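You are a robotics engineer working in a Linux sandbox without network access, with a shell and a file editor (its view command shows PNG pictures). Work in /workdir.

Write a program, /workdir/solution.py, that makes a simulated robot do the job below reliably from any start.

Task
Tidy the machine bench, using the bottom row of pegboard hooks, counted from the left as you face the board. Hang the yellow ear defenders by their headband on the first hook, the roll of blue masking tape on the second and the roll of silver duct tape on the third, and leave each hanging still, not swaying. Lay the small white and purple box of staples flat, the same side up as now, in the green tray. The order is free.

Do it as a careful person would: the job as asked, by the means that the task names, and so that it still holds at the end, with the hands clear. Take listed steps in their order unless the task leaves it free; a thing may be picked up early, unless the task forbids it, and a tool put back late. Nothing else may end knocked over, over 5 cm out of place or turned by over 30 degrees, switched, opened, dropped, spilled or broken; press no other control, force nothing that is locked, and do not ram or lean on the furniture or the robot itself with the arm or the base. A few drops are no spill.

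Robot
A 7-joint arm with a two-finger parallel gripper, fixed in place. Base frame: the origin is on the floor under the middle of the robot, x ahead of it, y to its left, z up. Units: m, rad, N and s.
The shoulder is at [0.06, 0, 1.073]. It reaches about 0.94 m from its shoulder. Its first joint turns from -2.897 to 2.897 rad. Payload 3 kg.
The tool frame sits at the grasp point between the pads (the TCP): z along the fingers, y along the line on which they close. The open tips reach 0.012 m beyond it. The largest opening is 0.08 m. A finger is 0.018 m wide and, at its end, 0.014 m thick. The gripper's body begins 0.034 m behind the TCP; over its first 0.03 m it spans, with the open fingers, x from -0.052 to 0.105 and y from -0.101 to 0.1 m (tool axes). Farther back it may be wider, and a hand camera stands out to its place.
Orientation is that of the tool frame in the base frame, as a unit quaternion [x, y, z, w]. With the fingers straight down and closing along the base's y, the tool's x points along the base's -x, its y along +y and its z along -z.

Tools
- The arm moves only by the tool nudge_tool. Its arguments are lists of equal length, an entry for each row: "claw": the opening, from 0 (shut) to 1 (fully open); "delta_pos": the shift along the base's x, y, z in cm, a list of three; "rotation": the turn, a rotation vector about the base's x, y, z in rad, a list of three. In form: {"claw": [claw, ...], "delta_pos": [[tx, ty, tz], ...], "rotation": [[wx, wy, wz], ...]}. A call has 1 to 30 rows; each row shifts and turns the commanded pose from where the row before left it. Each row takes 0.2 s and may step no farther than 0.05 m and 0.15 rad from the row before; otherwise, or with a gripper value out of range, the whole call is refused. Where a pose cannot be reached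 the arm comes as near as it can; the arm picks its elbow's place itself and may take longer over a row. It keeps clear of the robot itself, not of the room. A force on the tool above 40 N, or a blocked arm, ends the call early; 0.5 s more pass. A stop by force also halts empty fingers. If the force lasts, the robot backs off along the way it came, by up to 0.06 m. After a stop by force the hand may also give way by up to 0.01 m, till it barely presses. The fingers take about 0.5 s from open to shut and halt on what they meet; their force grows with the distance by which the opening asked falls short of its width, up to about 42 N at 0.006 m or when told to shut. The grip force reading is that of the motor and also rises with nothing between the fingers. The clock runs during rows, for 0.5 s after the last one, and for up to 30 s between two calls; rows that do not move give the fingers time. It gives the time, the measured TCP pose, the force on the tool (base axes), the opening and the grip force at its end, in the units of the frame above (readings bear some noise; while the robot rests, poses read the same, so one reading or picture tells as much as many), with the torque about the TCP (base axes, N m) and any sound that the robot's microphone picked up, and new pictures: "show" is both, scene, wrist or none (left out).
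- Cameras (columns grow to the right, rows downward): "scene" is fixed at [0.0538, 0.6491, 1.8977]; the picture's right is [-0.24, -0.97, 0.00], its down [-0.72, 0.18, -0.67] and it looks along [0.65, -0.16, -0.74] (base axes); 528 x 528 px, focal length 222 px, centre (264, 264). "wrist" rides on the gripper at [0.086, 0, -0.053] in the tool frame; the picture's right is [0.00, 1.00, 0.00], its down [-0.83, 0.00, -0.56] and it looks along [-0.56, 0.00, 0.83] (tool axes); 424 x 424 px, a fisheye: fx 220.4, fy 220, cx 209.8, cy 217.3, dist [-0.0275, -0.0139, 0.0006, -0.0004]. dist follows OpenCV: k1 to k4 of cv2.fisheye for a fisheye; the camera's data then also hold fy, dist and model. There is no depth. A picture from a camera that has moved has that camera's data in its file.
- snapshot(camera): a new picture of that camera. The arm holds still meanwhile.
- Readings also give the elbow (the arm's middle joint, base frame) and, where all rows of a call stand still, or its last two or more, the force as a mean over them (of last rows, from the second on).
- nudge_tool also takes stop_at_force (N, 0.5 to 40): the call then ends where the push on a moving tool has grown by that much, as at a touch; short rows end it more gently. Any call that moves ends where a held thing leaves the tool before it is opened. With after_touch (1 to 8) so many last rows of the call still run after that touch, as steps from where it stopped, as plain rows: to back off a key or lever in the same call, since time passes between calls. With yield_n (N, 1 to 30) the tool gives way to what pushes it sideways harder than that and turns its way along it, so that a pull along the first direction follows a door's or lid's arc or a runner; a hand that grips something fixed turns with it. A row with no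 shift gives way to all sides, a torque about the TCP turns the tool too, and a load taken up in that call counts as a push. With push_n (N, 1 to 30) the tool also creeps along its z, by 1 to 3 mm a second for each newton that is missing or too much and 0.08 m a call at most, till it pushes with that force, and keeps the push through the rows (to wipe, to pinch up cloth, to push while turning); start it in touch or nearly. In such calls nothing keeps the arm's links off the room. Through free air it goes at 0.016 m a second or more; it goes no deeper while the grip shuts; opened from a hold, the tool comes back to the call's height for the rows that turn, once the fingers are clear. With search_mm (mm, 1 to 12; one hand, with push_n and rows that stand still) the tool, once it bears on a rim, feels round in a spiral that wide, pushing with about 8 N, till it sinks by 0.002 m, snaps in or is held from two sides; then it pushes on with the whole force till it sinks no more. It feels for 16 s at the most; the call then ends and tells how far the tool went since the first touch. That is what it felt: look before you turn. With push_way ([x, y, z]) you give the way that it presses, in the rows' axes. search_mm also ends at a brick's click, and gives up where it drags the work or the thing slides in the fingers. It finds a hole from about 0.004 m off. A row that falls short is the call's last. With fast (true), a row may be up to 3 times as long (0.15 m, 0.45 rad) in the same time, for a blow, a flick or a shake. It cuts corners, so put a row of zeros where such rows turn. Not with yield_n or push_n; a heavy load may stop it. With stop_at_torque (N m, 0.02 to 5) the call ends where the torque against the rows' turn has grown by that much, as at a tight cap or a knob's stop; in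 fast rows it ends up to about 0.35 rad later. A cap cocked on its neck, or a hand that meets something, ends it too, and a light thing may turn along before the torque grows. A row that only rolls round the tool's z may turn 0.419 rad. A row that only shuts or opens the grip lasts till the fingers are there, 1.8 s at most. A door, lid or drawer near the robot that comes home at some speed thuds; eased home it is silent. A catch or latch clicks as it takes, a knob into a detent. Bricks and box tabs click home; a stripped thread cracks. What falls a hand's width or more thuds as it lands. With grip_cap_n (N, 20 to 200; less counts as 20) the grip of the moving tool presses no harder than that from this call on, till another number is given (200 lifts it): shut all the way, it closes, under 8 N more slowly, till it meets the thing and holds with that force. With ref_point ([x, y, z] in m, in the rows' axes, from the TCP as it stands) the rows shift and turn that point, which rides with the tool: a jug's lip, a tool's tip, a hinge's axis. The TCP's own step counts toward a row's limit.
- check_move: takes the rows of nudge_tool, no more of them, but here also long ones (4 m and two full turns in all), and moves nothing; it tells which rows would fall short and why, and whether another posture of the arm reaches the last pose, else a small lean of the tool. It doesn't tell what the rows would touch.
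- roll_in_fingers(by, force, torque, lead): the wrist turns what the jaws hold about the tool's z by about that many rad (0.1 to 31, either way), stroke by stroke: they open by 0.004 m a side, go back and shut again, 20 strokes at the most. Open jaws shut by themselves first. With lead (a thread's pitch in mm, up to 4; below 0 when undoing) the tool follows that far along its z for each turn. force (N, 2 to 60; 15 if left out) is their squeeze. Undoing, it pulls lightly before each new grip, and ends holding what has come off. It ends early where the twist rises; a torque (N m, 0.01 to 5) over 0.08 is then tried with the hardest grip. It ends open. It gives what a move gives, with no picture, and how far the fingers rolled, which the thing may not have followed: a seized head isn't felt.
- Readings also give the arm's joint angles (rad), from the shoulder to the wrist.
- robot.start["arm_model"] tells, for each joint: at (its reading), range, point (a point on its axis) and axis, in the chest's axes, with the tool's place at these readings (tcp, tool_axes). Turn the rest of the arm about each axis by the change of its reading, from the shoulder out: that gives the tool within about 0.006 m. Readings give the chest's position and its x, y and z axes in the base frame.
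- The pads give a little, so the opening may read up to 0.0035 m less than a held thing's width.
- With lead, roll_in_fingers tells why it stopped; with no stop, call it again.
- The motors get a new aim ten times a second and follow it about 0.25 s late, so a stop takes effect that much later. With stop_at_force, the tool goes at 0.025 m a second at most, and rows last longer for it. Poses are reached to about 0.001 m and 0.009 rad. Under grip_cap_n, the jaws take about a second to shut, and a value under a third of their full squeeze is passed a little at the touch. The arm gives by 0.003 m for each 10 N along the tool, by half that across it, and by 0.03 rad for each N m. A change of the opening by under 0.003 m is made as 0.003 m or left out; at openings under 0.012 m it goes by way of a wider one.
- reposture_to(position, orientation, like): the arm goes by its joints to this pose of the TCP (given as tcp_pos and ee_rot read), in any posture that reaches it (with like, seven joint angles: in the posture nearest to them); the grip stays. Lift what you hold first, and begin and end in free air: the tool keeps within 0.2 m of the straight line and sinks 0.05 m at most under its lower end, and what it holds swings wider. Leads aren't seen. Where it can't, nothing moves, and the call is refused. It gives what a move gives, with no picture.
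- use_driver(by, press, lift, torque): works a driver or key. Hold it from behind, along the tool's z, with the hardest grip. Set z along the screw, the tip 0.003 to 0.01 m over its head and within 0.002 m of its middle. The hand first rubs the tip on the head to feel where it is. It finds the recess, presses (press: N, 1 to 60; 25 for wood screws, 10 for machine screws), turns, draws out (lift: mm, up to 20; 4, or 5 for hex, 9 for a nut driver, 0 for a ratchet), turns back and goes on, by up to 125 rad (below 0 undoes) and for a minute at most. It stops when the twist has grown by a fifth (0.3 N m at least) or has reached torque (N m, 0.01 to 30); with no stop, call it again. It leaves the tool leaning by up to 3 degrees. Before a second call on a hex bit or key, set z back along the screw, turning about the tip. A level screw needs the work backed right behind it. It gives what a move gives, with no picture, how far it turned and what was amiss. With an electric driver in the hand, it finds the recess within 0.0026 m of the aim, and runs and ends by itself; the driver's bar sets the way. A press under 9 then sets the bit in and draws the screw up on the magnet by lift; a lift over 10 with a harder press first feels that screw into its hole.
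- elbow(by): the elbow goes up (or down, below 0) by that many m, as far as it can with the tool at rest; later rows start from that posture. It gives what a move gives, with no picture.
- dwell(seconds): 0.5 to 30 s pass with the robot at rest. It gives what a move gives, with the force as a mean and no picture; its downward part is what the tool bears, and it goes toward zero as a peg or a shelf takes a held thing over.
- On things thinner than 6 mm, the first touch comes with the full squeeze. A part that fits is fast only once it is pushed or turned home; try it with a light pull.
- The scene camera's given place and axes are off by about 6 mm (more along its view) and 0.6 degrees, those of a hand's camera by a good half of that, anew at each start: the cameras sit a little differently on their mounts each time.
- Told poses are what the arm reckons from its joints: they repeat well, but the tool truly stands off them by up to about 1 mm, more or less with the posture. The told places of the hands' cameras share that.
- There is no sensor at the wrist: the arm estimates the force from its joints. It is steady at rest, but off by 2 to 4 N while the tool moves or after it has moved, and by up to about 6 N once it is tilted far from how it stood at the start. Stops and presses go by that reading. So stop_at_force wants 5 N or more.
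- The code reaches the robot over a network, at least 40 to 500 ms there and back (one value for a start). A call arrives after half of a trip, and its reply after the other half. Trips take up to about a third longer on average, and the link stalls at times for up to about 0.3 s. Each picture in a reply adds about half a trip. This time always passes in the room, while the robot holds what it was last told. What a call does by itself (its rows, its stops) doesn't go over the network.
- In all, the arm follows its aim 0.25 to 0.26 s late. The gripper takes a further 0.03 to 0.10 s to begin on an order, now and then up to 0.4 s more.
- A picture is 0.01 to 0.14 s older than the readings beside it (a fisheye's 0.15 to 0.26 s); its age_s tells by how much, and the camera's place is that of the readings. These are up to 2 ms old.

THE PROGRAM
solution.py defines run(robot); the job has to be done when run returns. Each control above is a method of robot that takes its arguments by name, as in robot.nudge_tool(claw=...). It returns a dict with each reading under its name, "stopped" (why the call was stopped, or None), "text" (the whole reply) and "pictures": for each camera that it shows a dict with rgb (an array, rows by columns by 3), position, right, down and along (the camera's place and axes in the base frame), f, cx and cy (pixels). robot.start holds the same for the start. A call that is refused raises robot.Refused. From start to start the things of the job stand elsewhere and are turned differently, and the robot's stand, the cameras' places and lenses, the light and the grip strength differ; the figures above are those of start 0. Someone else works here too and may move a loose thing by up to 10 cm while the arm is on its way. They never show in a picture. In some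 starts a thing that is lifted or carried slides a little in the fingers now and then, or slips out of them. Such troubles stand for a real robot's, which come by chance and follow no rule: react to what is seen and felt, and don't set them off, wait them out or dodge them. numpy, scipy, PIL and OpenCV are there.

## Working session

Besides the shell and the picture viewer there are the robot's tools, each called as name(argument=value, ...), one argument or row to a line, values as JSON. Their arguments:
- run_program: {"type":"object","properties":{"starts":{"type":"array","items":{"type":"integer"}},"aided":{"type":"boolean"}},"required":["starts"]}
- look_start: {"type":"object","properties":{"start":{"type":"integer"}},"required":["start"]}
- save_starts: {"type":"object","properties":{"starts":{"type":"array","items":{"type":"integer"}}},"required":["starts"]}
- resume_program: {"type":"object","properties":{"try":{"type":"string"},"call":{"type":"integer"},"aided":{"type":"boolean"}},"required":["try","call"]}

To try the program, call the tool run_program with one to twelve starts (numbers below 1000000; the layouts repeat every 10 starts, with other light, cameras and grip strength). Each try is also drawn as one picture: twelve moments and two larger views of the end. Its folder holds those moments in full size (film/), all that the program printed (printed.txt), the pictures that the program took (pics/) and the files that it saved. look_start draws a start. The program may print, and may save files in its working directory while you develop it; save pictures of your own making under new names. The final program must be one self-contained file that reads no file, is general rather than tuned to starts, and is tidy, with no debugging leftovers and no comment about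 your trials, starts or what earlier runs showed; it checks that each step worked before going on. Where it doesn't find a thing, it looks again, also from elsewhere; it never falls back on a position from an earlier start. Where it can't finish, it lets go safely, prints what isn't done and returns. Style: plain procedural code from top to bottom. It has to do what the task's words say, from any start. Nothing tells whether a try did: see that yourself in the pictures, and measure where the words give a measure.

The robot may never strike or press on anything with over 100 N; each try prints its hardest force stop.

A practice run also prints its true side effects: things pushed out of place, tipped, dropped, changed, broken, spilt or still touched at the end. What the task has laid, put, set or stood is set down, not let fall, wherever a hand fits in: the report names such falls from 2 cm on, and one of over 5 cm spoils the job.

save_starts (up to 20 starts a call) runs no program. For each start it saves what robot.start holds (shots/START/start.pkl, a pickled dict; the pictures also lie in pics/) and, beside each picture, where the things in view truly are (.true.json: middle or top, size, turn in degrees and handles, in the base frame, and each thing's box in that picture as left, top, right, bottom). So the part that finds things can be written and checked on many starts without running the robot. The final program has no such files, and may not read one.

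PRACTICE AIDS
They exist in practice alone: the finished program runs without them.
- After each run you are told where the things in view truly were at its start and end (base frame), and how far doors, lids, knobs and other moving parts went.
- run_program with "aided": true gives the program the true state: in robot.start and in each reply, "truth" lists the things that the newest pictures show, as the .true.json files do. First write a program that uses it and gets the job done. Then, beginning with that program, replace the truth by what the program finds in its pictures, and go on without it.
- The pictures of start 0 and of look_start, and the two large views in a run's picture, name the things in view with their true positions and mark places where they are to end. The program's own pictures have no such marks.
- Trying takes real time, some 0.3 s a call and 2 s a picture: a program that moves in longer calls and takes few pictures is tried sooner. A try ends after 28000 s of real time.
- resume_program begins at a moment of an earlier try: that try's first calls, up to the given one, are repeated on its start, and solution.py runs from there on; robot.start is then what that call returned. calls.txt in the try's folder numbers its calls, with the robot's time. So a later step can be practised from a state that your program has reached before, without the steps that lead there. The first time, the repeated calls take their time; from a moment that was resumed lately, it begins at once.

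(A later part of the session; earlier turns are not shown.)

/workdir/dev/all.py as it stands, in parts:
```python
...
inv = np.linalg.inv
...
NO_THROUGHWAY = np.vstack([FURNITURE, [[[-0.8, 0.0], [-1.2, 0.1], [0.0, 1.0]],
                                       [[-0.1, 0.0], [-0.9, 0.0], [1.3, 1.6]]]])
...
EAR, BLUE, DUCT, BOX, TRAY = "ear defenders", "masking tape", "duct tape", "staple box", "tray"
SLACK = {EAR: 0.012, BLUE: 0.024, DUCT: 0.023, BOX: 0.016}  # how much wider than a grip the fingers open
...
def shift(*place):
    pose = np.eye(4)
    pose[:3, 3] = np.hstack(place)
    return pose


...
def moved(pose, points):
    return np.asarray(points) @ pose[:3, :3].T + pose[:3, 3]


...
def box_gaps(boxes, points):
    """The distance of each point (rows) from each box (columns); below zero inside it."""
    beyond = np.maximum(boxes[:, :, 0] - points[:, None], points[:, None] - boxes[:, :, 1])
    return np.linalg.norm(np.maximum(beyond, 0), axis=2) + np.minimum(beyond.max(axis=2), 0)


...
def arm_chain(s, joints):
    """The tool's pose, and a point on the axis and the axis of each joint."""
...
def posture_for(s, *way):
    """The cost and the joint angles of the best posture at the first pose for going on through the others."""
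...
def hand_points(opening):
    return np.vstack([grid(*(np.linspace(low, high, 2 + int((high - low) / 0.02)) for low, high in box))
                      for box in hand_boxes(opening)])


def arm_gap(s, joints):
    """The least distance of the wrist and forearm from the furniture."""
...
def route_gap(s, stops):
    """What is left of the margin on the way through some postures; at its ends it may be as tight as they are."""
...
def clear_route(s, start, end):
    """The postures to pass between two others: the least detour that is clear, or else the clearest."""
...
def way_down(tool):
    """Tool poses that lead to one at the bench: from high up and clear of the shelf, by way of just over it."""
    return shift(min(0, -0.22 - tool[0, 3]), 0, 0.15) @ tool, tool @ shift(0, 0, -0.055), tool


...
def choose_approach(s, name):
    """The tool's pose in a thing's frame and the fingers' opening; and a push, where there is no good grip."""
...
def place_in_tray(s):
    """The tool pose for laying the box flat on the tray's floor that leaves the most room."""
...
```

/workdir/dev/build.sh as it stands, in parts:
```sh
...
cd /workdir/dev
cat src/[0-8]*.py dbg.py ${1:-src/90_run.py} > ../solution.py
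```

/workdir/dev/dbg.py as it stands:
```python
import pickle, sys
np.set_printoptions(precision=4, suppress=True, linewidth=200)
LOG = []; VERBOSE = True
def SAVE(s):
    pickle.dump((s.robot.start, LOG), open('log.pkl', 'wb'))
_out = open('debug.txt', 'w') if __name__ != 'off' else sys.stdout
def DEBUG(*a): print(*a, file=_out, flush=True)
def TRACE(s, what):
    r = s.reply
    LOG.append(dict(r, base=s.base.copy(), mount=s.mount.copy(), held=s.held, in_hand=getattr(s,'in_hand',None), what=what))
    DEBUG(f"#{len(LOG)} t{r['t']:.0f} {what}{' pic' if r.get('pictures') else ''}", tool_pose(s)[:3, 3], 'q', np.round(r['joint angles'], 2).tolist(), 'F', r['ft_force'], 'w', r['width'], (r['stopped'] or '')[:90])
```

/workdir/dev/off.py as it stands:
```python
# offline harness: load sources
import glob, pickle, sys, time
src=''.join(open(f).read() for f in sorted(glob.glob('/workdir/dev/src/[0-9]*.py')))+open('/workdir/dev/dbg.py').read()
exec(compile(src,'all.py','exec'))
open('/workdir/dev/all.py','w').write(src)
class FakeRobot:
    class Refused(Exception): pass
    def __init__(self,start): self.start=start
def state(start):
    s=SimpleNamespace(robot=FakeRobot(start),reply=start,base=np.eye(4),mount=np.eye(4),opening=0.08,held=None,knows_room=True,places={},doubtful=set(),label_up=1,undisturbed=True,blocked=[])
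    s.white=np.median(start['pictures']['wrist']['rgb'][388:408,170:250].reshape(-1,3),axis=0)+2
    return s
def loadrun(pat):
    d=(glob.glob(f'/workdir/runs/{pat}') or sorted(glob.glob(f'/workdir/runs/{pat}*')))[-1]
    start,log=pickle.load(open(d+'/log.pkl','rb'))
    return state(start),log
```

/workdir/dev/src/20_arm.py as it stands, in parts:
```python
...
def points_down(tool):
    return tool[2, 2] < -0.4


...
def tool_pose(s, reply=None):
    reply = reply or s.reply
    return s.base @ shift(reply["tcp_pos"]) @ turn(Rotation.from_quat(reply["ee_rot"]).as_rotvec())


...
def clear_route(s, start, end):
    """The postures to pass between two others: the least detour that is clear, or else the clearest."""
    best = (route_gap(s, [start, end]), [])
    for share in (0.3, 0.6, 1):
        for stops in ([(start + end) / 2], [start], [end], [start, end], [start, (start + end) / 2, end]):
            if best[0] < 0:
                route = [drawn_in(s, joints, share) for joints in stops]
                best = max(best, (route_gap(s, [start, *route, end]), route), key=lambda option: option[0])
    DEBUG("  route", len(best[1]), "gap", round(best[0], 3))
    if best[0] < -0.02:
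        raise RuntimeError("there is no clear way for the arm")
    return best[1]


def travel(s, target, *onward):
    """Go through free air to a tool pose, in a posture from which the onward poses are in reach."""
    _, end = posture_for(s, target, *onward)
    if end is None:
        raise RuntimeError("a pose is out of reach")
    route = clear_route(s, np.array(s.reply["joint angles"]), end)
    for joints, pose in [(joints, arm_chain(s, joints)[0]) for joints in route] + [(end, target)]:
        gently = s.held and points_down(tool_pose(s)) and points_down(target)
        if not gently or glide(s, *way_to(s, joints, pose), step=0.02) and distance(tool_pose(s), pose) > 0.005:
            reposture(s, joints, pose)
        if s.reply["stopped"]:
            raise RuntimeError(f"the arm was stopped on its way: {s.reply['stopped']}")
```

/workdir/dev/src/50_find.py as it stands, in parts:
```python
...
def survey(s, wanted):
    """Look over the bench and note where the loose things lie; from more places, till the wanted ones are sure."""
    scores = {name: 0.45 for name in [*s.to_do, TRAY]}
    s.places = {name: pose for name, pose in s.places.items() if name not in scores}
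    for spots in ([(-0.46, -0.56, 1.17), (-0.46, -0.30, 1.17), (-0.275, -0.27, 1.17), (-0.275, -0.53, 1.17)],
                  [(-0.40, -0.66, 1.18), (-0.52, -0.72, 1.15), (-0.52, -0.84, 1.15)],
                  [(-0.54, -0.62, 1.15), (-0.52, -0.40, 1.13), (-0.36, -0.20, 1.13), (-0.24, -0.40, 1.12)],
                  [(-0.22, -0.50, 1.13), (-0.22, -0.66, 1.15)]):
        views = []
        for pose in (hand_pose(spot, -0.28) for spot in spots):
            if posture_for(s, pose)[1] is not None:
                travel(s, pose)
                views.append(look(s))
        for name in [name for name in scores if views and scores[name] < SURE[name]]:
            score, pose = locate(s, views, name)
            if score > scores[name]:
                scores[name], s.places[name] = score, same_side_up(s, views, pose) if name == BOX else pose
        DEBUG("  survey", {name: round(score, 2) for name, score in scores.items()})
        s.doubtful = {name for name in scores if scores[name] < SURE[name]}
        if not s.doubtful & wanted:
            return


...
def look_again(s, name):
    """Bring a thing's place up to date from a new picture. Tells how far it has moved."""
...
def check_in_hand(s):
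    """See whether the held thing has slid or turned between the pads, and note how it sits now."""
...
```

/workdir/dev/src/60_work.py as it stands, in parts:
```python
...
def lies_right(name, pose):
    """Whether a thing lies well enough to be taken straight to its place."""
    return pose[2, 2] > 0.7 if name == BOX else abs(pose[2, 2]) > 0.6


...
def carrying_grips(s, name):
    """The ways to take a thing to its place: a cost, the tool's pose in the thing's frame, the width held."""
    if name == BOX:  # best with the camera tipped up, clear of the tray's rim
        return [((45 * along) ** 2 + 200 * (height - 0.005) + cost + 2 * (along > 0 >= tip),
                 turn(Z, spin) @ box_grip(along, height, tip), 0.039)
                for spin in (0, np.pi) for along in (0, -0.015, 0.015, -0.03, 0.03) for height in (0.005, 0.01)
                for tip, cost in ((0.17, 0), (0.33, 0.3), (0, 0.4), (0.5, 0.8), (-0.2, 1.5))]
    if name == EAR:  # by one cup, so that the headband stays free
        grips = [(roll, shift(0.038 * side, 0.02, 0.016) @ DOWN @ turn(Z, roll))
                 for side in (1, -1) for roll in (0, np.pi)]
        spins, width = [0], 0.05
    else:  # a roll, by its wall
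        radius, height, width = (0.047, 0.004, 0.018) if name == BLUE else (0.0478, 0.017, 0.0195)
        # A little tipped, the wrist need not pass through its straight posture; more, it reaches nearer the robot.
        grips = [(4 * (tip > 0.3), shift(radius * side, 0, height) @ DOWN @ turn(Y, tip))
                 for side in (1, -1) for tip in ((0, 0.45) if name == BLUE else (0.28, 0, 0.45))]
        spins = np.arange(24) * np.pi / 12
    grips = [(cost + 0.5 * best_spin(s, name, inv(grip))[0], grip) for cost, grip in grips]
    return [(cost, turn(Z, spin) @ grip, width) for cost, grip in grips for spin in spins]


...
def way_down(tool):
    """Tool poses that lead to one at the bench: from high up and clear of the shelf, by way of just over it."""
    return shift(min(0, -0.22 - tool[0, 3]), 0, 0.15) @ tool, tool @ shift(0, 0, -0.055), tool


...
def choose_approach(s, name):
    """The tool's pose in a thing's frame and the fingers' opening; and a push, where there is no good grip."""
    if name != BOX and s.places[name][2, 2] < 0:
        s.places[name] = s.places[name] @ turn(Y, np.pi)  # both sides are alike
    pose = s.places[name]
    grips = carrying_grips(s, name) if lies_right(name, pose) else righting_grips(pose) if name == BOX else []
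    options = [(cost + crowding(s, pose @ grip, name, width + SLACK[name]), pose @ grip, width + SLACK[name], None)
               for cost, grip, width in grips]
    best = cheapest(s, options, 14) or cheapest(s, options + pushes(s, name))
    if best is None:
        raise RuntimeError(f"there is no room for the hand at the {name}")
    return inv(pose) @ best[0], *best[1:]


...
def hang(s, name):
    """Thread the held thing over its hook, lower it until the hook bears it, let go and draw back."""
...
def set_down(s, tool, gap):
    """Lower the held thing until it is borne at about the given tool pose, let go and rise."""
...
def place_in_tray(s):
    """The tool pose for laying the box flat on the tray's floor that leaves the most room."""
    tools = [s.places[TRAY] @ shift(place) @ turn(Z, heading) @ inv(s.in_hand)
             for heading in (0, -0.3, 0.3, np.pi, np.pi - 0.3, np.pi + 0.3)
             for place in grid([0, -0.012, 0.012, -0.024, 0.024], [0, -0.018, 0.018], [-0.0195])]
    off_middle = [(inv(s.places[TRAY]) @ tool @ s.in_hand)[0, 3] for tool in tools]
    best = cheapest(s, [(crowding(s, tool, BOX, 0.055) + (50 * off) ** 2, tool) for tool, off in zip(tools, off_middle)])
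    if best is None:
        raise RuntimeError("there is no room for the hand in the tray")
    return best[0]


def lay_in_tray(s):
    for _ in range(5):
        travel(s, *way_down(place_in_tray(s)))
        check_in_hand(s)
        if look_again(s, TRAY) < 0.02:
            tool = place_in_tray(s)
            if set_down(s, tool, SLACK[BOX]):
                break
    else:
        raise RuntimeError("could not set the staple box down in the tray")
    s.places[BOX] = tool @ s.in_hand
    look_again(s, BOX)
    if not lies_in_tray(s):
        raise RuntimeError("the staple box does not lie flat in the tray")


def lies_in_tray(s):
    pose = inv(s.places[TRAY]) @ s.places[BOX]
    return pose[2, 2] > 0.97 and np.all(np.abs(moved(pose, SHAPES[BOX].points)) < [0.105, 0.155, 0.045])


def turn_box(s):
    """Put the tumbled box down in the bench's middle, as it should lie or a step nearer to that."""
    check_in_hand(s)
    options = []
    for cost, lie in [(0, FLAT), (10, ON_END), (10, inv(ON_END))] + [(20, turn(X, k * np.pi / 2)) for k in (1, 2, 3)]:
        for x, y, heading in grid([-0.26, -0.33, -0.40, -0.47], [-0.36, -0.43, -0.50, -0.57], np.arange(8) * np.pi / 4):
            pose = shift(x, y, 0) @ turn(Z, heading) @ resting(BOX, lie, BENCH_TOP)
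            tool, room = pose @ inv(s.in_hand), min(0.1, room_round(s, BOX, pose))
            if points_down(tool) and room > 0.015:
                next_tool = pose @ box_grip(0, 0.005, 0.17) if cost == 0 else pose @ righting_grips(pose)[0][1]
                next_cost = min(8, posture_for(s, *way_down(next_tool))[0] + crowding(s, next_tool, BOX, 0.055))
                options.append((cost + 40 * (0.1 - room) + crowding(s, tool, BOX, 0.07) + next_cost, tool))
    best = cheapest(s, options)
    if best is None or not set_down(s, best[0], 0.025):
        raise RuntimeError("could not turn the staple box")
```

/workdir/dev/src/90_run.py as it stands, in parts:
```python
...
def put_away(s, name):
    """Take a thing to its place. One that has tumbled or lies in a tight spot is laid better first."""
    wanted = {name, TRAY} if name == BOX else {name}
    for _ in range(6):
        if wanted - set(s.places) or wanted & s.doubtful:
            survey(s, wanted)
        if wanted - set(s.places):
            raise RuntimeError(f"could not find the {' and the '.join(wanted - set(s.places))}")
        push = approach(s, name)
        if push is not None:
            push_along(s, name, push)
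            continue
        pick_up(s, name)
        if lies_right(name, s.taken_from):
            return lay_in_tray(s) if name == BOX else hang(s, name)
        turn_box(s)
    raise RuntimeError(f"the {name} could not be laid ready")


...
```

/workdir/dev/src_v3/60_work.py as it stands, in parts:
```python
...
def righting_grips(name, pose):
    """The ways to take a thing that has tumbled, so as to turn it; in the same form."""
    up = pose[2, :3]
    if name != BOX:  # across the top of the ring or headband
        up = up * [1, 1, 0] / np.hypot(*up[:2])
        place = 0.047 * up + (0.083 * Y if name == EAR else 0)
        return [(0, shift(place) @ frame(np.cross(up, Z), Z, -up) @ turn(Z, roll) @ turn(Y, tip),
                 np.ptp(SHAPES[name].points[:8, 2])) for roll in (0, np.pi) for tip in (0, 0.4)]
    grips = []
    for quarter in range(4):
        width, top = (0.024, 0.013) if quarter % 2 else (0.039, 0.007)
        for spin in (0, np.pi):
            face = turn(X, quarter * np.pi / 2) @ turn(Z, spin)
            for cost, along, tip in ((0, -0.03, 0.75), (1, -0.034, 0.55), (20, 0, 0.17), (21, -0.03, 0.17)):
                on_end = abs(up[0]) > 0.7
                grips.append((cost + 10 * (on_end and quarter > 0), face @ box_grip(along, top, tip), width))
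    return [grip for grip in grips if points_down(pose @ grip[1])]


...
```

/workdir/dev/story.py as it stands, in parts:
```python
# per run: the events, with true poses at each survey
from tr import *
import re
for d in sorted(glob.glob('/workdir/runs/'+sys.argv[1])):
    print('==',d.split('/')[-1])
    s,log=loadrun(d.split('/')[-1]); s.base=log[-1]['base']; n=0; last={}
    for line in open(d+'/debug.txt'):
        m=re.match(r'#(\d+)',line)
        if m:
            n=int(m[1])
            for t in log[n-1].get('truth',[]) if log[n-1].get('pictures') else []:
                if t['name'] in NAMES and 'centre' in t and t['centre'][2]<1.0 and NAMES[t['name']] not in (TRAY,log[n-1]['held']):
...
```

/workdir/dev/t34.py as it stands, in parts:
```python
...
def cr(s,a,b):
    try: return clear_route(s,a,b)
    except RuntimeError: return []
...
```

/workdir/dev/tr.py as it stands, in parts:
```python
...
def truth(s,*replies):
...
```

```bash
cd /workdir/dev; cat > t43.py <<'E'
from tr import *
import off; off.DEBUG=lambda *a:None
for run in ('017_start40','018_start1','018_start2','018_start4'):
    s,log=loadrun(run); s.base=log[-1]['base']; s.mount=log[-1]['mount']; s.reply=log[21]
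    P=truth(s,*log[14:22]); s.places=dict(P); 
    grip,width,final=choose_approach(s,BOX); tool=s.places[BOX]@grip
    q0=posture_for(s,*way_down(tool))[1]
    s.places={TRAY:P[TRAY]}; s.held=BOX; s.in_hand=inv(grip)
    T=place_in_tray(s); c,q=posture_for(s,*way_down(T))
    r=clear_route(s,q0,q); stops=[q0,*r,q]
    print(run,P[BOX][:3,3].round(2),q0.round(1),q.round(1),len(r),route_gap(s,stops))
    for J in np.vstack([np.linspace(a,b,7) for a,b in zip(stops,stops[1:])]):
        H=arm_chain(s,J)[0]; g=box_gaps(NO_THROUGHWAY,moved(H,hand_points(0.08)))
        i,j=np.unravel_index(g.argmin(),g.shape)
        print('    ',H[:3,3].round(2),H[:3,0].round(2),'arm',round(arm_gap(s,J),3),'hand',round(g.min(),3),j,hand_points(0.08)[i].round(3))
E
python t43.py
```

```text
017_start40 [-0.38 -0.61  0.89] [ 0.4 -0.2 -0.   2.3 -0.   1.   1.2] [ 0.  -0.1 -0.   2.1 -0.   1.1 -0.8] 1 -0.010326446006993378
     [-0.38 -0.61  1.05] [ 0.04  1.   -0.  ] arm 0.171 hand 0.04 16 [ 0.009 -0.055  0.012]
     [-0.39 -0.61  1.06] [-0.1  1.   0. ] arm 0.174 hand 0.048 16 [-0.009 -0.055  0.012]
     [-0.39 -0.62  1.07] [-0.23  0.97  0.  ] arm 0.17 hand 0.056 16 [-0.009 -0.055  0.012]
     [-0.4  -0.63  1.08] [-0.36  0.93  0.  ] arm 0.164 hand 0.064 16 [-0.009 -0.055  0.012]
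     [-0.4  -0.63  1.08] [-0.48  0.88  0.  ] arm 0.158 hand 0.073 16 [-0.009 -0.055  0.012]
     [-0.41 -0.64  1.09] [-0.59  0.81  0.  ] arm 0.153 hand 0.081 16 [-0.009 -0.055  0.012]
     [-0.41 -0.64  1.1 ] [-0.69  0.72 -0.  ] arm 0.147 hand 0.089 16 [ 0.009 -0.055  0.012]
     [-0.41 -0.64  1.1 ] [-0.69  0.72 -0.  ] arm 0.147 hand 0.089 16 [ 0.009 -0.055  0.012]
     [-0.42 -0.67  1.1 ] [-0.78  0.62 -0.  ] arm 0.122 hand 0.085 8 [-0.032 -0.101 -0.1  ]
     [-0.42 -0.69  1.1 ] [-0.86  0.51 -0.  ] arm 0.097 hand 0.056 8 [-0.032 -0.101 -0.1  ]
     [-0.43 -0.72  1.1 ] [-0.92  0.39 -0.  ] arm 0.072 hand 0.033 8 [-0.032 -0.101 -0.05 ]
     [-0.44 -0.74  1.1 ] [-0.96  0.27 -0.  ] arm 0.049 hand 0.021 8 [-0.032 -0.083 -0.05 ]
     [-0.45 -0.77  1.1 ] [-0.99  0.13 -0.  ] arm 0.03 hand 0.017 8 [-0.032 -0.064 -0.05 ]
     [-0.46 -0.8   1.1 ] [-1.  0. -0.] arm 0.019 hand 0.01 8 [-0.088 -0.035 -0.1  ]
018_start1 [-0.31 -0.32  0.89] [ 0.   0.1  0.   2.1 -0.   1.  -1.4] [-0.9  0.2  0.   1.8 -0.   1.2 -0.8] 1 -0.010658169277455304
     [-0.31 -0.32  1.05] [-0.09 -1.   -0.  ] arm 0.153 hand 0.035 16 [0.009 0.055 0.012]
     [-0.31 -0.39  1.06] [-0.31 -0.95 -0.  ] arm 0.157 hand 0.046 16 [0.009 0.055 0.012]
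     [-0.32 -0.46  1.07] [-0.52 -0.85 -0.  ] arm 0.169 hand 0.058 16 [ 0.009 -0.055  0.012]
     [-0.35 -0.53  1.08] [-0.7  -0.71 -0.  ] arm 0.192 hand 0.069 16 [ 0.009 -0.055  0.012]
     [-0.38 -0.59  1.09] [-0.84 -0.54 -0.  ] arm 0.197 hand 0.08 16 [ 0.009 -0.055  0.012]
     [-0.42 -0.65  1.1 ] [-0.94 -0.33 -0.  ] arm 0.137 hand 0.081 8 [ 0.032 -0.101 -0.1  ]
     [-0.46 -0.71  1.11] [-0.99 -0.11 -0.  ] arm 0.094 hand 0.038 8 [-0.032 -0.101 -0.05 ]
     [-0.46 -0.71  1.11] [-0.99 -0.11 -0.  ] arm 0.094 hand 0.038 8 [-0.032 -0.101 -0.05 ]
     [-0.46 -0.72  1.11] [-1.   -0.09 -0.  ] arm 0.08 hand 0.024 8 [-0.032 -0.101 -0.05 ]
     [-0.46 -0.74  1.11] [-1.   -0.07 -0.  ] arm 0.066 hand 0.014 8 [-0.032 -0.101 -0.05 ]
     [-0.46 -0.75  1.11] [-1.   -0.05 -0.  ] arm 0.053 hand 0.014 8 [-0.032 -0.101 -0.05 ]
     [-0.46 -0.77  1.1 ] [-1.   -0.04 -0.  ] arm 0.041 hand 0.017 8 [-0.032 -0.101 -0.05 ]
     [-0.46 -0.78  1.1 ] [-1.   -0.02 -0.  ] arm 0.03 hand 0.02 8 [-0.032 -0.101 -0.067]
     [-0.46 -0.79  1.1 ] [-1.  0. -0.] arm 0.021 hand 0.01 8 [-0.088 -0.035 -0.1  ]
018_start2 [-0.41 -0.51  0.89] [ 0.7 -0.3 -0.   2.5  0.1  1.1  0.8] [-0.  -0.3  0.   2.4  0.2  1.   2. ] 1 -0.009842727037839782
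     [-0.42 -0.5   1.05] [-0.52  0.84  0.17] arm 0.233 hand 0.033 16 [-0.009  0.055  0.012]
     [-0.42 -0.54  1.06] [-0.27  0.95  0.16] arm 0.214 hand 0.045 16 [-0.009  0.055  0.012]
     [-0.43 -0.57  1.07] [-0.01  0.99  0.15] arm 0.183 hand 0.056 16 [-0.009  0.055  0.012]
     [-0.44 -0.61  1.08] [0.26 0.95 0.14] arm 0.155 hand 0.068 16 [-0.009 -0.055  0.012]
     [-0.45 -0.64  1.09] [0.51 0.85 0.15] arm 0.134 hand 0.079 16 [-0.009 -0.055  0.012]
     [-0.47 -0.67  1.1 ] [0.72 0.67 0.16] arm 0.118 hand 0.066 8 [-0.032  0.101 -0.1  ]
     [-0.49 -0.7   1.11] [0.88 0.45 0.17] arm 0.108 hand 0.056 8 [ 0.016  0.101 -0.067]
     [-0.49 -0.7   1.11] [0.88 0.45 0.17] arm 0.108 hand 0.056 8 [ 0.016  0.101 -0.067]
     [-0.49 -0.72  1.11] [0.89 0.42 0.17] arm 0.097 hand 0.043 8 [ 0.032  0.101 -0.083]
     [-0.49 -0.73  1.11] [0.9  0.4  0.17] arm 0.088 hand 0.03 8 [ 0.032  0.101 -0.05 ]
     [-0.49 -0.75  1.11] [0.91 0.37 0.17] arm 0.079 hand 0.022 8 [ 0.032  0.101 -0.05 ]
     [-0.49 -0.76  1.1 ] [0.92 0.34 0.17] arm 0.072 hand 0.025 8 [ 0.032  0.101 -0.05 ]
     [-0.49 -0.78  1.1 ] [0.93 0.32 0.17] arm 0.066 hand 0.03 8 [ 0.032  0.101 -0.05 ]
     [-0.5  -0.79  1.1 ] [0.94 0.29 0.17] arm 0.063 hand 0.036 8 [ 0.032  0.101 -0.05 ]Traceback (most recent call last):
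  File "/workdir/dev/t43.py", line 9, in <module>
    T=place_in_tray(s); c,q=posture_for(s,*way_down(T))
  File "all.py", line 1168, in place_in_tray
    raise RuntimeError("there is no room for the hand in the tray")
RuntimeError: there is no room for the hand in the tray
```

```bash
cd /workdir/dev; python - <<'E'
import re
def sub(f,a,b):
    t=open(f).read(); assert t.count(a)==1,(f,a,t.count(a)); open(f,'w').write(t.replace(a,b))
sub('src/60_work.py','''    """Tool poses that lead to one at the bench: from high up and clear of the shelf, by way of just over it."""
    return shift(min(0, -0.22 - tool[0, 3]), 0, 0.15) @ tool, tool @ shift(0, 0, -0.055), tool
''','''    """Tool poses that lead to one at the bench: high up and clear of the shelf and the borer, then just over it."""
    farthest = np.interp(tool[1, 3], [-0.78, -0.70], [-0.50, -0.22])
    return shift(min(0, farthest - tool[0, 3]), 0, 0.15) @ tool, tool @ shift(0, 0, -0.055), tool
''')
sub('src/60_work.py','2 * (along > 0 >= tip)','4 * (along > 0 >= tip)')
sub('src/60_work.py','''    """The tool pose for laying the box flat on the tray's floor that leaves the most room."""''',
 '''    """The tool pose for laying the box flat on the tray's floor that leaves the most room, or None."""''')
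sub('src/60_work.py','''    if best is None:
        raise RuntimeError("there is no room for the hand in the tray")
    return best[0]
''','''    return best and best[0]
''')
sub('src/60_work.py','''def lay_in_tray(s):
    for _ in range(5):
        travel(s, *way_down(place_in_tray(s)))
        check_in_hand(s)
        if look_again(s, TRAY) < 0.02:
            tool = place_in_tray(s)
            if set_down(s, tool, SLACK[BOX]):
                break
    else:
        raise RuntimeError("could not set the staple box down in the tray")
    s.places[BOX] = tool @ s.in_hand
    look_again(s, BOX)
    if not lies_in_tray(s):
        raise RuntimeError("the staple box does not lie flat in the tray")
''','''def lay_in_tray(s):
    """Lay the held box in the tray. False, with the box still held, if that can't be done with this grip."""
    checked = False
    for _ in range(8):
        tool = place_in_tray(s)
        if tool is None:
            break
        if not checked:
            travel(s, *way_down(tool))
            check_in_hand(s)
            checked = look_again(s, TRAY) < 0.02
        elif set_down(s, tool, SLACK[BOX]):
            s.places[BOX] = tool @ s.in_hand
            look_again(s, BOX)
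            if not lies_in_tray(s):
                raise RuntimeError("the staple box does not lie flat in the tray")
            return True
        else:
            checked = False
    return False
''')
sub('src/60_work.py','''    """Put the tumbled box down in the bench's middle, as it should lie or a step nearer to that."""''',
 '''    """Put the box down in the bench's middle for a new grip, as it should lie or a step nearer to that."""''')
sub('src/90_run.py','''        if lies_right(name, s.taken_from):
            return lay_in_tray(s) if name == BOX else hang(s, name)
        turn_box(s)
''','''        if name != BOX:
            return hang(s, name)
        if lies_right(BOX, s.taken_from) and lay_in_tray(s):
            return
        turn_box(s)
''')
sub('src/20_arm.py','''    """The postures to pass between two others: the least detour that is clear, or else the clearest."""''',
 '''    """The postures to pass between two others: the least detour that is clear, else the clearest, or None."""''')
sub('src/20_arm.py','''    if best[0] < -0.02:
        raise RuntimeError("there is no clear way for the arm")
    return best[1]


def travel(s, target, *onward):
    """Go through free air to a tool pose, in a posture from which the onward poses are in reach."""
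    _, end = posture_for(s, target, *onward)
    if end is None:
        raise RuntimeError("a pose is out of reach")
    route = clear_route(s, np.array(s.reply["joint angles"]), end)
    for joints, pose in [(joints, arm_chain(s, joints)[0]) for joints in route] + [(end, target)]:
''','''    return best[1] if best[0] > -0.02 else None


def plan_travel(s, *way):
    """The postures, each with its tool pose, that lead to the first of some poses; none if there is no way."""
    _, end = posture_for(s, *way)
    route = None if end is None else clear_route(s, np.array(s.reply["joint angles"]), end)
    return [] if route is None else [(joints, arm_chain(s, joints)[0]) for joints in route] + [(end, way[0])]


def travel(s, *way):
    """Go through free air to a tool pose, in a posture from which the further poses are in reach."""
    stops = plan_travel(s, *way)
    if not stops:
        s.blocked.append(way[-1])
        raise RuntimeError("there is no clear way for the arm")
    for joints, pose in stops:
''')
sub('src/20_arm.py','points_down(tool_pose(s)) and points_down(target)','points_down(tool_pose(s)) and points_down(way[0])')
sub('src/50_find.py','(-0.52, -0.84, 1.15)','(-0.56, -0.80, 1.15)')
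sub('src/50_find.py','[(-0.22, -0.50, 1.13), (-0.22, -0.66, 1.15)]','[(-0.25, -0.50, 1.13), (-0.24, -0.64, 1.15)]')
sub('src/50_find.py','if posture_for(s, pose)[1] is not None:','if plan_travel(s, pose):')
E
sed -i 's/    try: return clear_route(s,a,b)/    try: return clear_route(s,a,b) or []/' t34.py
(python t34.py 017_start40 018_start1 018_start2 018_start3 018_start4 > o1.txt 2>&1 &  python t34.py 018_start5 019_start7 019_start8 019_start9 015_start6 > o2.txt 2>&1; wait); cat o1.txt o2.txt | cut -c1-230
```

```text
017_start40
  ear  None z -1.0 q[0.6, 0.1, -0.0, 1.9, 0.1, 0.9, -0.4] via1 0.005 | q[1.3, 0.1, -0.1, 1.5, -1.7, 0.5, -1.4] via1 -0.001 6
  duct None z -0.96 q[0.5, -0.4, -0.0, 2.5, 0.2, 1.3, 0.7] via1 0.001 | q[0.7, -0.1, 0.0, 1.7, 0.3, 0.3, -0.3] via1 0.004 15
  mask None z -1.0 q[1.0, -0.0, -0.0, 2.2, -0.0, 1.0, 0.4] via0 0.005 | q[0.8, -0.0, -0.0, 1.6, -1.1, -0.1, -2.0] via1 0.005 5
  stap None z -0.98 q[0.4, -0.2, 0.0, 2.4, -0.2, 0.9, 1.4] via1 0.004 | q[-0.0, -0.3, -0.0, 2.3, 0.2, 0.9, -1.0] via1 0.000[-0.98  0.   -0.2 ][(0.026), (0.01), (0.036)] 2
018_start1
  ear  None z -1.0 q[-0.4, 0.4, 0.0, 1.6, -0.1, 1.0, 0.6] via1 0.005 | q[0.5, 0.2, -0.1, 1.4, -1.6, 0.4, -1.5] via1 -0.001 8
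  duct None z -0.96 q[-0.4, -0.3, -0.0, 2.4, 0.0, 1.4, 0.1] via1 0.012 | q[-0.3, 0.1, 0.1, 1.4, 0.6, 0.4, -0.6] via1 0.001 19
  mask None z -1.0 q[-0.1, -0.3, -0.0, 2.5, -0.0, 1.0, -1.2] via0 0.005 | q[0.1, 0.1, -0.1, 1.5, -1.0, -0.0, -2.1] via1 0.005 5
  stap None z -0.99 q[0.0, 0.1, -0.0, 2.1, 0.2, 1.0, 1.6] via1 0.005 | q[-0.9, 0.1, -0.0, 2.0, 0.2, 1.1, 1.8] via1 -0.014[0.94 0.29 0.17][(0.039), (0.054), (0.079)] 3
018_start2
  ear  None z -1.0 q[0.6, 0.1, 0.0, 1.9, -0.2, 1.1, 1.5] via1 0.005 | q[1.4, 0.2, -0.1, 1.4, -1.6, 0.5, -1.5] via1 -0.001 6
  duct None z -0.96 q[0.6, -0.7, 0.0, 2.7, 0.0, 1.5, -0.0] via1 0.006 | q[0.7, -0.1, 0.0, 1.7, 0.1, 0.3, -0.1] via1 0.001 22
  mask None z -1.0 q[1.1, -0.2, 0.0, 2.4, 0.0, 1.0, -1.2] via0 0.005 | q[1.1, 0.1, -0.1, 1.5, -1.4, 0.3, -1.7] via1 0.005 7
  stap None z -0.99 q[0.7, -0.3, -0.0, 2.4, 0.1, 1.1, 0.8] via1 0.000 | q[-0.0, -0.3, 0.0, 2.4, 0.2, 1.0, 2.0] via1 -0.013[0.94 0.29 0.17][(0.038), (0.054), (0.078)] 4
018_start3
  ear  None z -1.0 q[0.5, 0.3, -0.0, 1.7, 0.2, 1.3, -2.3] via1 0.004 | q[1.5, 0.3, -0.1, 1.3, -1.6, 0.6, -1.5] via1 -0.001 8
  duct None z -0.96 q[0.5, -0.4, -0.0, 2.5, 0.2, 1.3, 0.6] via1 0.012 | q[0.7, -0.1, 0.0, 1.7, 0.3, 0.3, -0.3] via1 0.004 18
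  mask None z -1.0 q[1.0, -0.5, -0.0, 2.6, -0.0, 1.0, -0.9] via0 0.005 | q[1.0, 0.0, -0.0, 1.5, -1.4, 0.2, -1.8] via1 0.005 7
  stap None z -0.88 q[0.7, -0.2, 0.2, 2.4, 0.7, 0.5, 2.0] via1 0.005 | q[-0.1, -0.3, -0.0, 2.5, 0.6, 0.8, 1.9] via1 0.004[ 0.88 -0.    0.48][(0.024), (0.066), (0.067)] 3
018_start4
  ear  None z -1.0 q[-0.1, 0.0, 0.0, 2.0, -0.0, 0.9, 0.0] via1 0.005 | q[0.7, 0.2, -0.1, 1.5, -1.6, 0.6, -1.5] via1 -0.001 6
  duct None z -0.96 q[-0.1, -0.4, -0.0, 2.4, 0.1, 1.4, 0.2] via1 0.012 | q[-0.0, -0.2, 0.0, 1.8, 0.1, 0.3, -0.1] via1 0.002 12
  mask None z -1.0 q[0.4, -0.6, 0.0, 2.7, 0.0, 1.0, -1.3] via0 0.005 | q[0.3, 0.0, -0.0, 1.5, -1.4, 0.3, -1.7] via1 0.005 4
  stap None z -0.98 q[0.1, 0.1, -0.0, 2.1, -0.1, 0.8, 0.4] via2 0.005 | q[-0.8, -0.4, -0.0, 2.5, 0.2, 1.0, -0.9] via1 0.005[-0.98 -0.   -0.2 ][(0.026), (0.011), (0.032)] 2
018_start5
  ear  None z -1.0 q[0.0, 0.4, 0.8, 1.6, -0.4, 1.5, -3.6] via2 0.003 | q[1.5, 0.3, -0.1, 1.3, -1.6, 0.6, -1.5] via1 -0.001 8
  duct None z -0.96 q[0.7, -0.3, -0.0, 2.4, 0.1, 1.4, 0.2] via1 0.012 | q[0.7, -0.1, 0.0, 1.7, 0.3, 0.3, -0.3] via1 0.001 20
  mask None z -1.0 q[1.1, -0.5, -0.0, 2.7, -0.0, 1.0, -1.1] via0 0.005 | q[1.0, 0.0, -0.0, 1.5, -1.4, 0.2, -1.8] via1 0.005 6
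  stap None z -0.99 q[1.0, 0.0, -0.0, 2.1, -0.2, 1.0, -1.4] via1 0.004 | q[-0.1, -0.2, -0.0, 2.3, 0.2, 1.0, 1.9] via1 -0.015[0.94 0.29 0.17][(0.038), (0.054), (0.076)] 4
019_start7
  ear  None z -1.0 q[0.5, 0.0, -0.0, 2.0, -0.2, 1.1, 1.4] via0 0.000 | q[1.5, 0.3, -0.1, 1.3, -1.6, 0.6, -1.5] via1 -0.001 8
  duct None z -0.96 q[0.5, -0.7, -0.0, 2.7, 0.2, 1.4, 0.6] via1 0.012 | q[0.7, -0.1, 0.0, 1.7, 0.3, 0.3, -0.3] via1 0.003 24
  mask None z -1.0 q[1.1, -0.7, -0.0, 2.8, -0.0, 1.0, -1.1] via0 0.005 | q[1.0, 0.0, -0.0, 1.5, -1.4, 0.2, -1.8] via1 0.005 7
  stap None z -0.99 q[1.3, 0.3, 0.0, 1.8, -0.1, 1.2, -0.8] via1 0.001 | q[-0.1, -0.2, -0.0, 2.3, 0.2, 1.0, 1.9] via1 -0.015[0.94 0.29 0.17][(0.038), (0.051), (0.078)] 5
019_start8
  ear  None z -1.0 q[0.5, 0.1, 0.0, 1.9, 0.0, 0.9, -0.1] via1 0.005 | q[1.3, 0.1, -0.1, 1.5, -1.7, 0.5, -1.4] via1 -0.001 8
  duct None z -0.96 q[0.7, -0.3, -0.0, 2.4, 0.1, 1.3, 0.4] via1 0.003 | q[0.7, -0.1, 0.0, 1.7, 0.3, 0.3, -0.3] via1 0.002 17
  mask None z -1.0 q[1.0, -0.3, 0.0, 2.5, 0.0, 1.0, -1.1] via0 0.005 | q[1.0, 0.0, -0.0, 1.5, -1.4, 0.2, -1.8] via1 0.005 6
  stap None z -0.99 q[1.2, 0.3, -0.0, 1.7, 0.2, 1.1, 1.6] via2 0.004 | q[-0.0, -0.2, 0.0, 2.2, -0.2, 1.2, -1.0] via1 -0.009[-0.94 -0.29  0.17][(0.029), (0.031), (0.065)] 3
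019_start9
  ear  None z -1.0 q[-0.7, 0.3, 0.6, 1.6, -0.3, 1.4, -3.6] via2 -0.001 | q[0.7, 0.2, -0.1, 1.5, -1.6, 0.6, -1.5] via1 -0.001 6
  duct None z -0.96 q[-0.2, -0.7, 0.0, 2.7, 0.2, 1.4, 0.6] via1 0.001 | q[-0.0, -0.2, 0.0, 1.8, 0.1, 0.3, -0.1] via1 0.004 13
  mask None z -1.0 q[0.4, -0.6, 0.0, 2.7, 0.0, 1.0, -1.4] via0 0.005 | q[0.3, 0.0, -0.0, 1.5, -1.4, 0.3, -1.7] via1 0.005 7
  stap None z -0.88 q[0.3, 0.1, -0.0, 2.1, 0.6, 0.9, 1.5] via1 0.001 | q[-0.7, -0.5, -0.1, 2.6, 0.5, 0.7, 2.0] via1 0.004[ 0.88 -0.    0.48][(0.024), (0.068), (0.068)] 3
015_start6
  ear  None z -1.0 q[0.7, 0.3, 0.0, 1.7, -0.2, 1.3, -0.9] via1 0.005 | q[1.5, 0.3, -0.1, 1.3, -1.6, 0.6, 1.6] via1 -0.001 8
  duct None z -0.96 q[0.7, -0.4, -0.0, 2.4, 0.1, 1.4, 0.3] via1 0.012 | q[0.7, -0.1, 0.0, 1.7, 0.3, 0.3, -0.3] via1 0.002 16
  mask None z -1.0 q[1.1, -0.7, -0.0, 2.8, -0.0, 1.1, -1.3] via0 0.005 | q[1.0, 0.0, -0.0, 1.5, -1.4, 0.2, -1.8] via1 0.005 7
  stap None z -0.99 q[0.6, -0.2, 0.0, 2.4, -0.2, 0.9, -1.8] via1 0.005 | q[-0.1, -0.2, -0.0, 2.3, 0.2, 1.0, 1.9] via1 -0.015[0.94 0.29 0.17][(0.038), (0.054), (0.076)] 4
```

```bash
cd /workdir/dev; sed -i 's/return best\[1\] if best\[0\] > -0.02 else None/return best[1] if best[0] > -0.025 else None/' src/20_arm.py; cat d_scatter_tail.py; python story.py '019_start[89]' | cut -c1-150 | head -120
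```

```text
_find_hooks = find_hooks
def find_hooks(s):
    """dev: drop things in odd poses first"""
    s.hooks = _find_hooks(s)
    rng = np.random.default_rng(int(s.robot.start['pictures']['wrist']['rgb'].sum()))
    survey(s, set(s.to_do))
    for name in SCATTER:
        try:
            push = approach(s, name)
            pick_up(s, name)
            for _ in range(2000):
                area = {EAR: ((-0.3, -0.14), (-0.62, -0.42))}.get(name, ((-0.5, -0.2), (-0.62, -0.33)))
                tilt = rng.uniform(1.0, 1.6)
                a = rng.choice([-1.57, 1.57]) + rng.normal() * 0.3 if name == EAR else rng.uniform(0, 6.28)
                place = [rng.uniform(*area[0]), rng.uniform(*area[1]), rng.uniform(0.98, 1.1)]
                P = shift(place) @ turn(Z, rng.uniform(0, 6.28)) @ turn([np.cos(a), np.sin(a), 0], tilt)
                T = P @ inv(s.in_hand)
                hand = moved(T, hand_points(0.08))
                if box_gaps(FURNITURE, hand).min() < 0.02 or hand[:, 2].min() < 0.985 or room_round(s, name, P) < 0.03 or T[2, 2] > 0.1: continue
                if posture_for(s, T)[0] < 2.5: break
            travel(s, shift(min(0, -0.25 - T[0, 3]), 0, 0.1) @ T, T)
            glide(s, T)
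            s.held = None
            set_fingers(s, 0.08)
            DEBUG("SCATTERED", name, P[:3, 3])
            glide(s, shift(-0.03, 0, 0.05) @ T)
        except (RuntimeError, s.robot.Refused) as trouble:
            DEBUG("scatter trouble", trouble)
            back_off(s)
        s.undisturbed = False
        if name != SCATTER[-1]: survey(s, set(s.to_do))
    s.places = {}
    return s.hooks
== 019_start8
   31 scatter trouble a pose is out of reach
    true 51 staple box [-0.298 -0.158  0.892] tilt 0
   66 SCATTERED staple box [-0.2673 -0.3885  1.0761]
    true 69 staple box [-0.206 -0.44   0.892] tilt 180
   87 SCATTERED ear defenders [-0.1443 -0.5449  1.0393]
    true 91 ear defenders [-0.207 -0.528  0.921] tilt 0
    true 91 staple box [-0.209 -0.415  0.892] tilt 180
   118 DONE ear defenders
   140 DONE duct tape
   161 DONE masking tape
    true 178 staple box [-0.4   -0.429  0.93 ] tilt 90
   194 TROUBLE lost sight of the staple box
    true 240 staple box [-0.34  -0.285  0.9  ] tilt 90
    true 264 staple box [-0.402 -0.428  0.93 ] tilt 90
   276 TROUBLE the hand met something on its way to the staple box
   291 TROUBLE the hand met something on its way to the staple box
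   305 TROUBLE lost sight of the staple box
   320 TROUBLE lost sight of the staple box
   335 TROUBLE lost sight of the staple box
   350 TROUBLE lost sight of the staple box
   364 TROUBLE lost sight of the staple box
   378 TROUBLE lost sight of the staple box
   393 TROUBLE lost sight of the staple box
   408 TROUBLE lost sight of the staple box
   423 TROUBLE lost sight of the staple box
== 019_start9
   34 SCATTERED duct tape [-0.4231 -0.441   1.0775]
    true 37 masking tape [-0.569 -0.346  0.892] tilt 0
    true 37 duct tape [-0.628 -0.441  0.904] tilt 180
   53 scatter trouble the staple box slipped out of the fingers
    true 56 staple box [-0.335 -0.382  0.9  ] tilt 90
   75 SCATTERED ear defenders [-0.2763 -0.5508  1.0573]
    true 79 ear defenders [-0.222 -0.43   0.905] tilt 160
    true 79 staple box [-0.339 -0.364  0.9  ] tilt 90
   109 DONE ear defenders
   130 DONE duct tape
   151 DONE masking tape
    true 173 staple box [-0.33  -0.497  0.93 ] tilt 90
   202 TROUBLE the staple box was not seen twice in one place
    true 229 staple box [-0.47  -0.5    0.892] tilt 0
   244 TROUBLE the staple box slipped out of the fingers
   261 TROUBLE the staple box slipped out of the fingers
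    true 289 staple box [-0.487 -0.796  0.94 ] tilt 0
   289 DONE staple box
```

```bash
cd /workdir/dev; (cat src/90_run.py; echo; echo 'SCATTER = [DUCT, BOX, EAR]'; cat d_scatter_tail.py) > d_scatter.py; ./build.sh d_scatter.py; python -c "import ast;ast.parse(open('../solution.py').read())"
```

```text
(no output)
```

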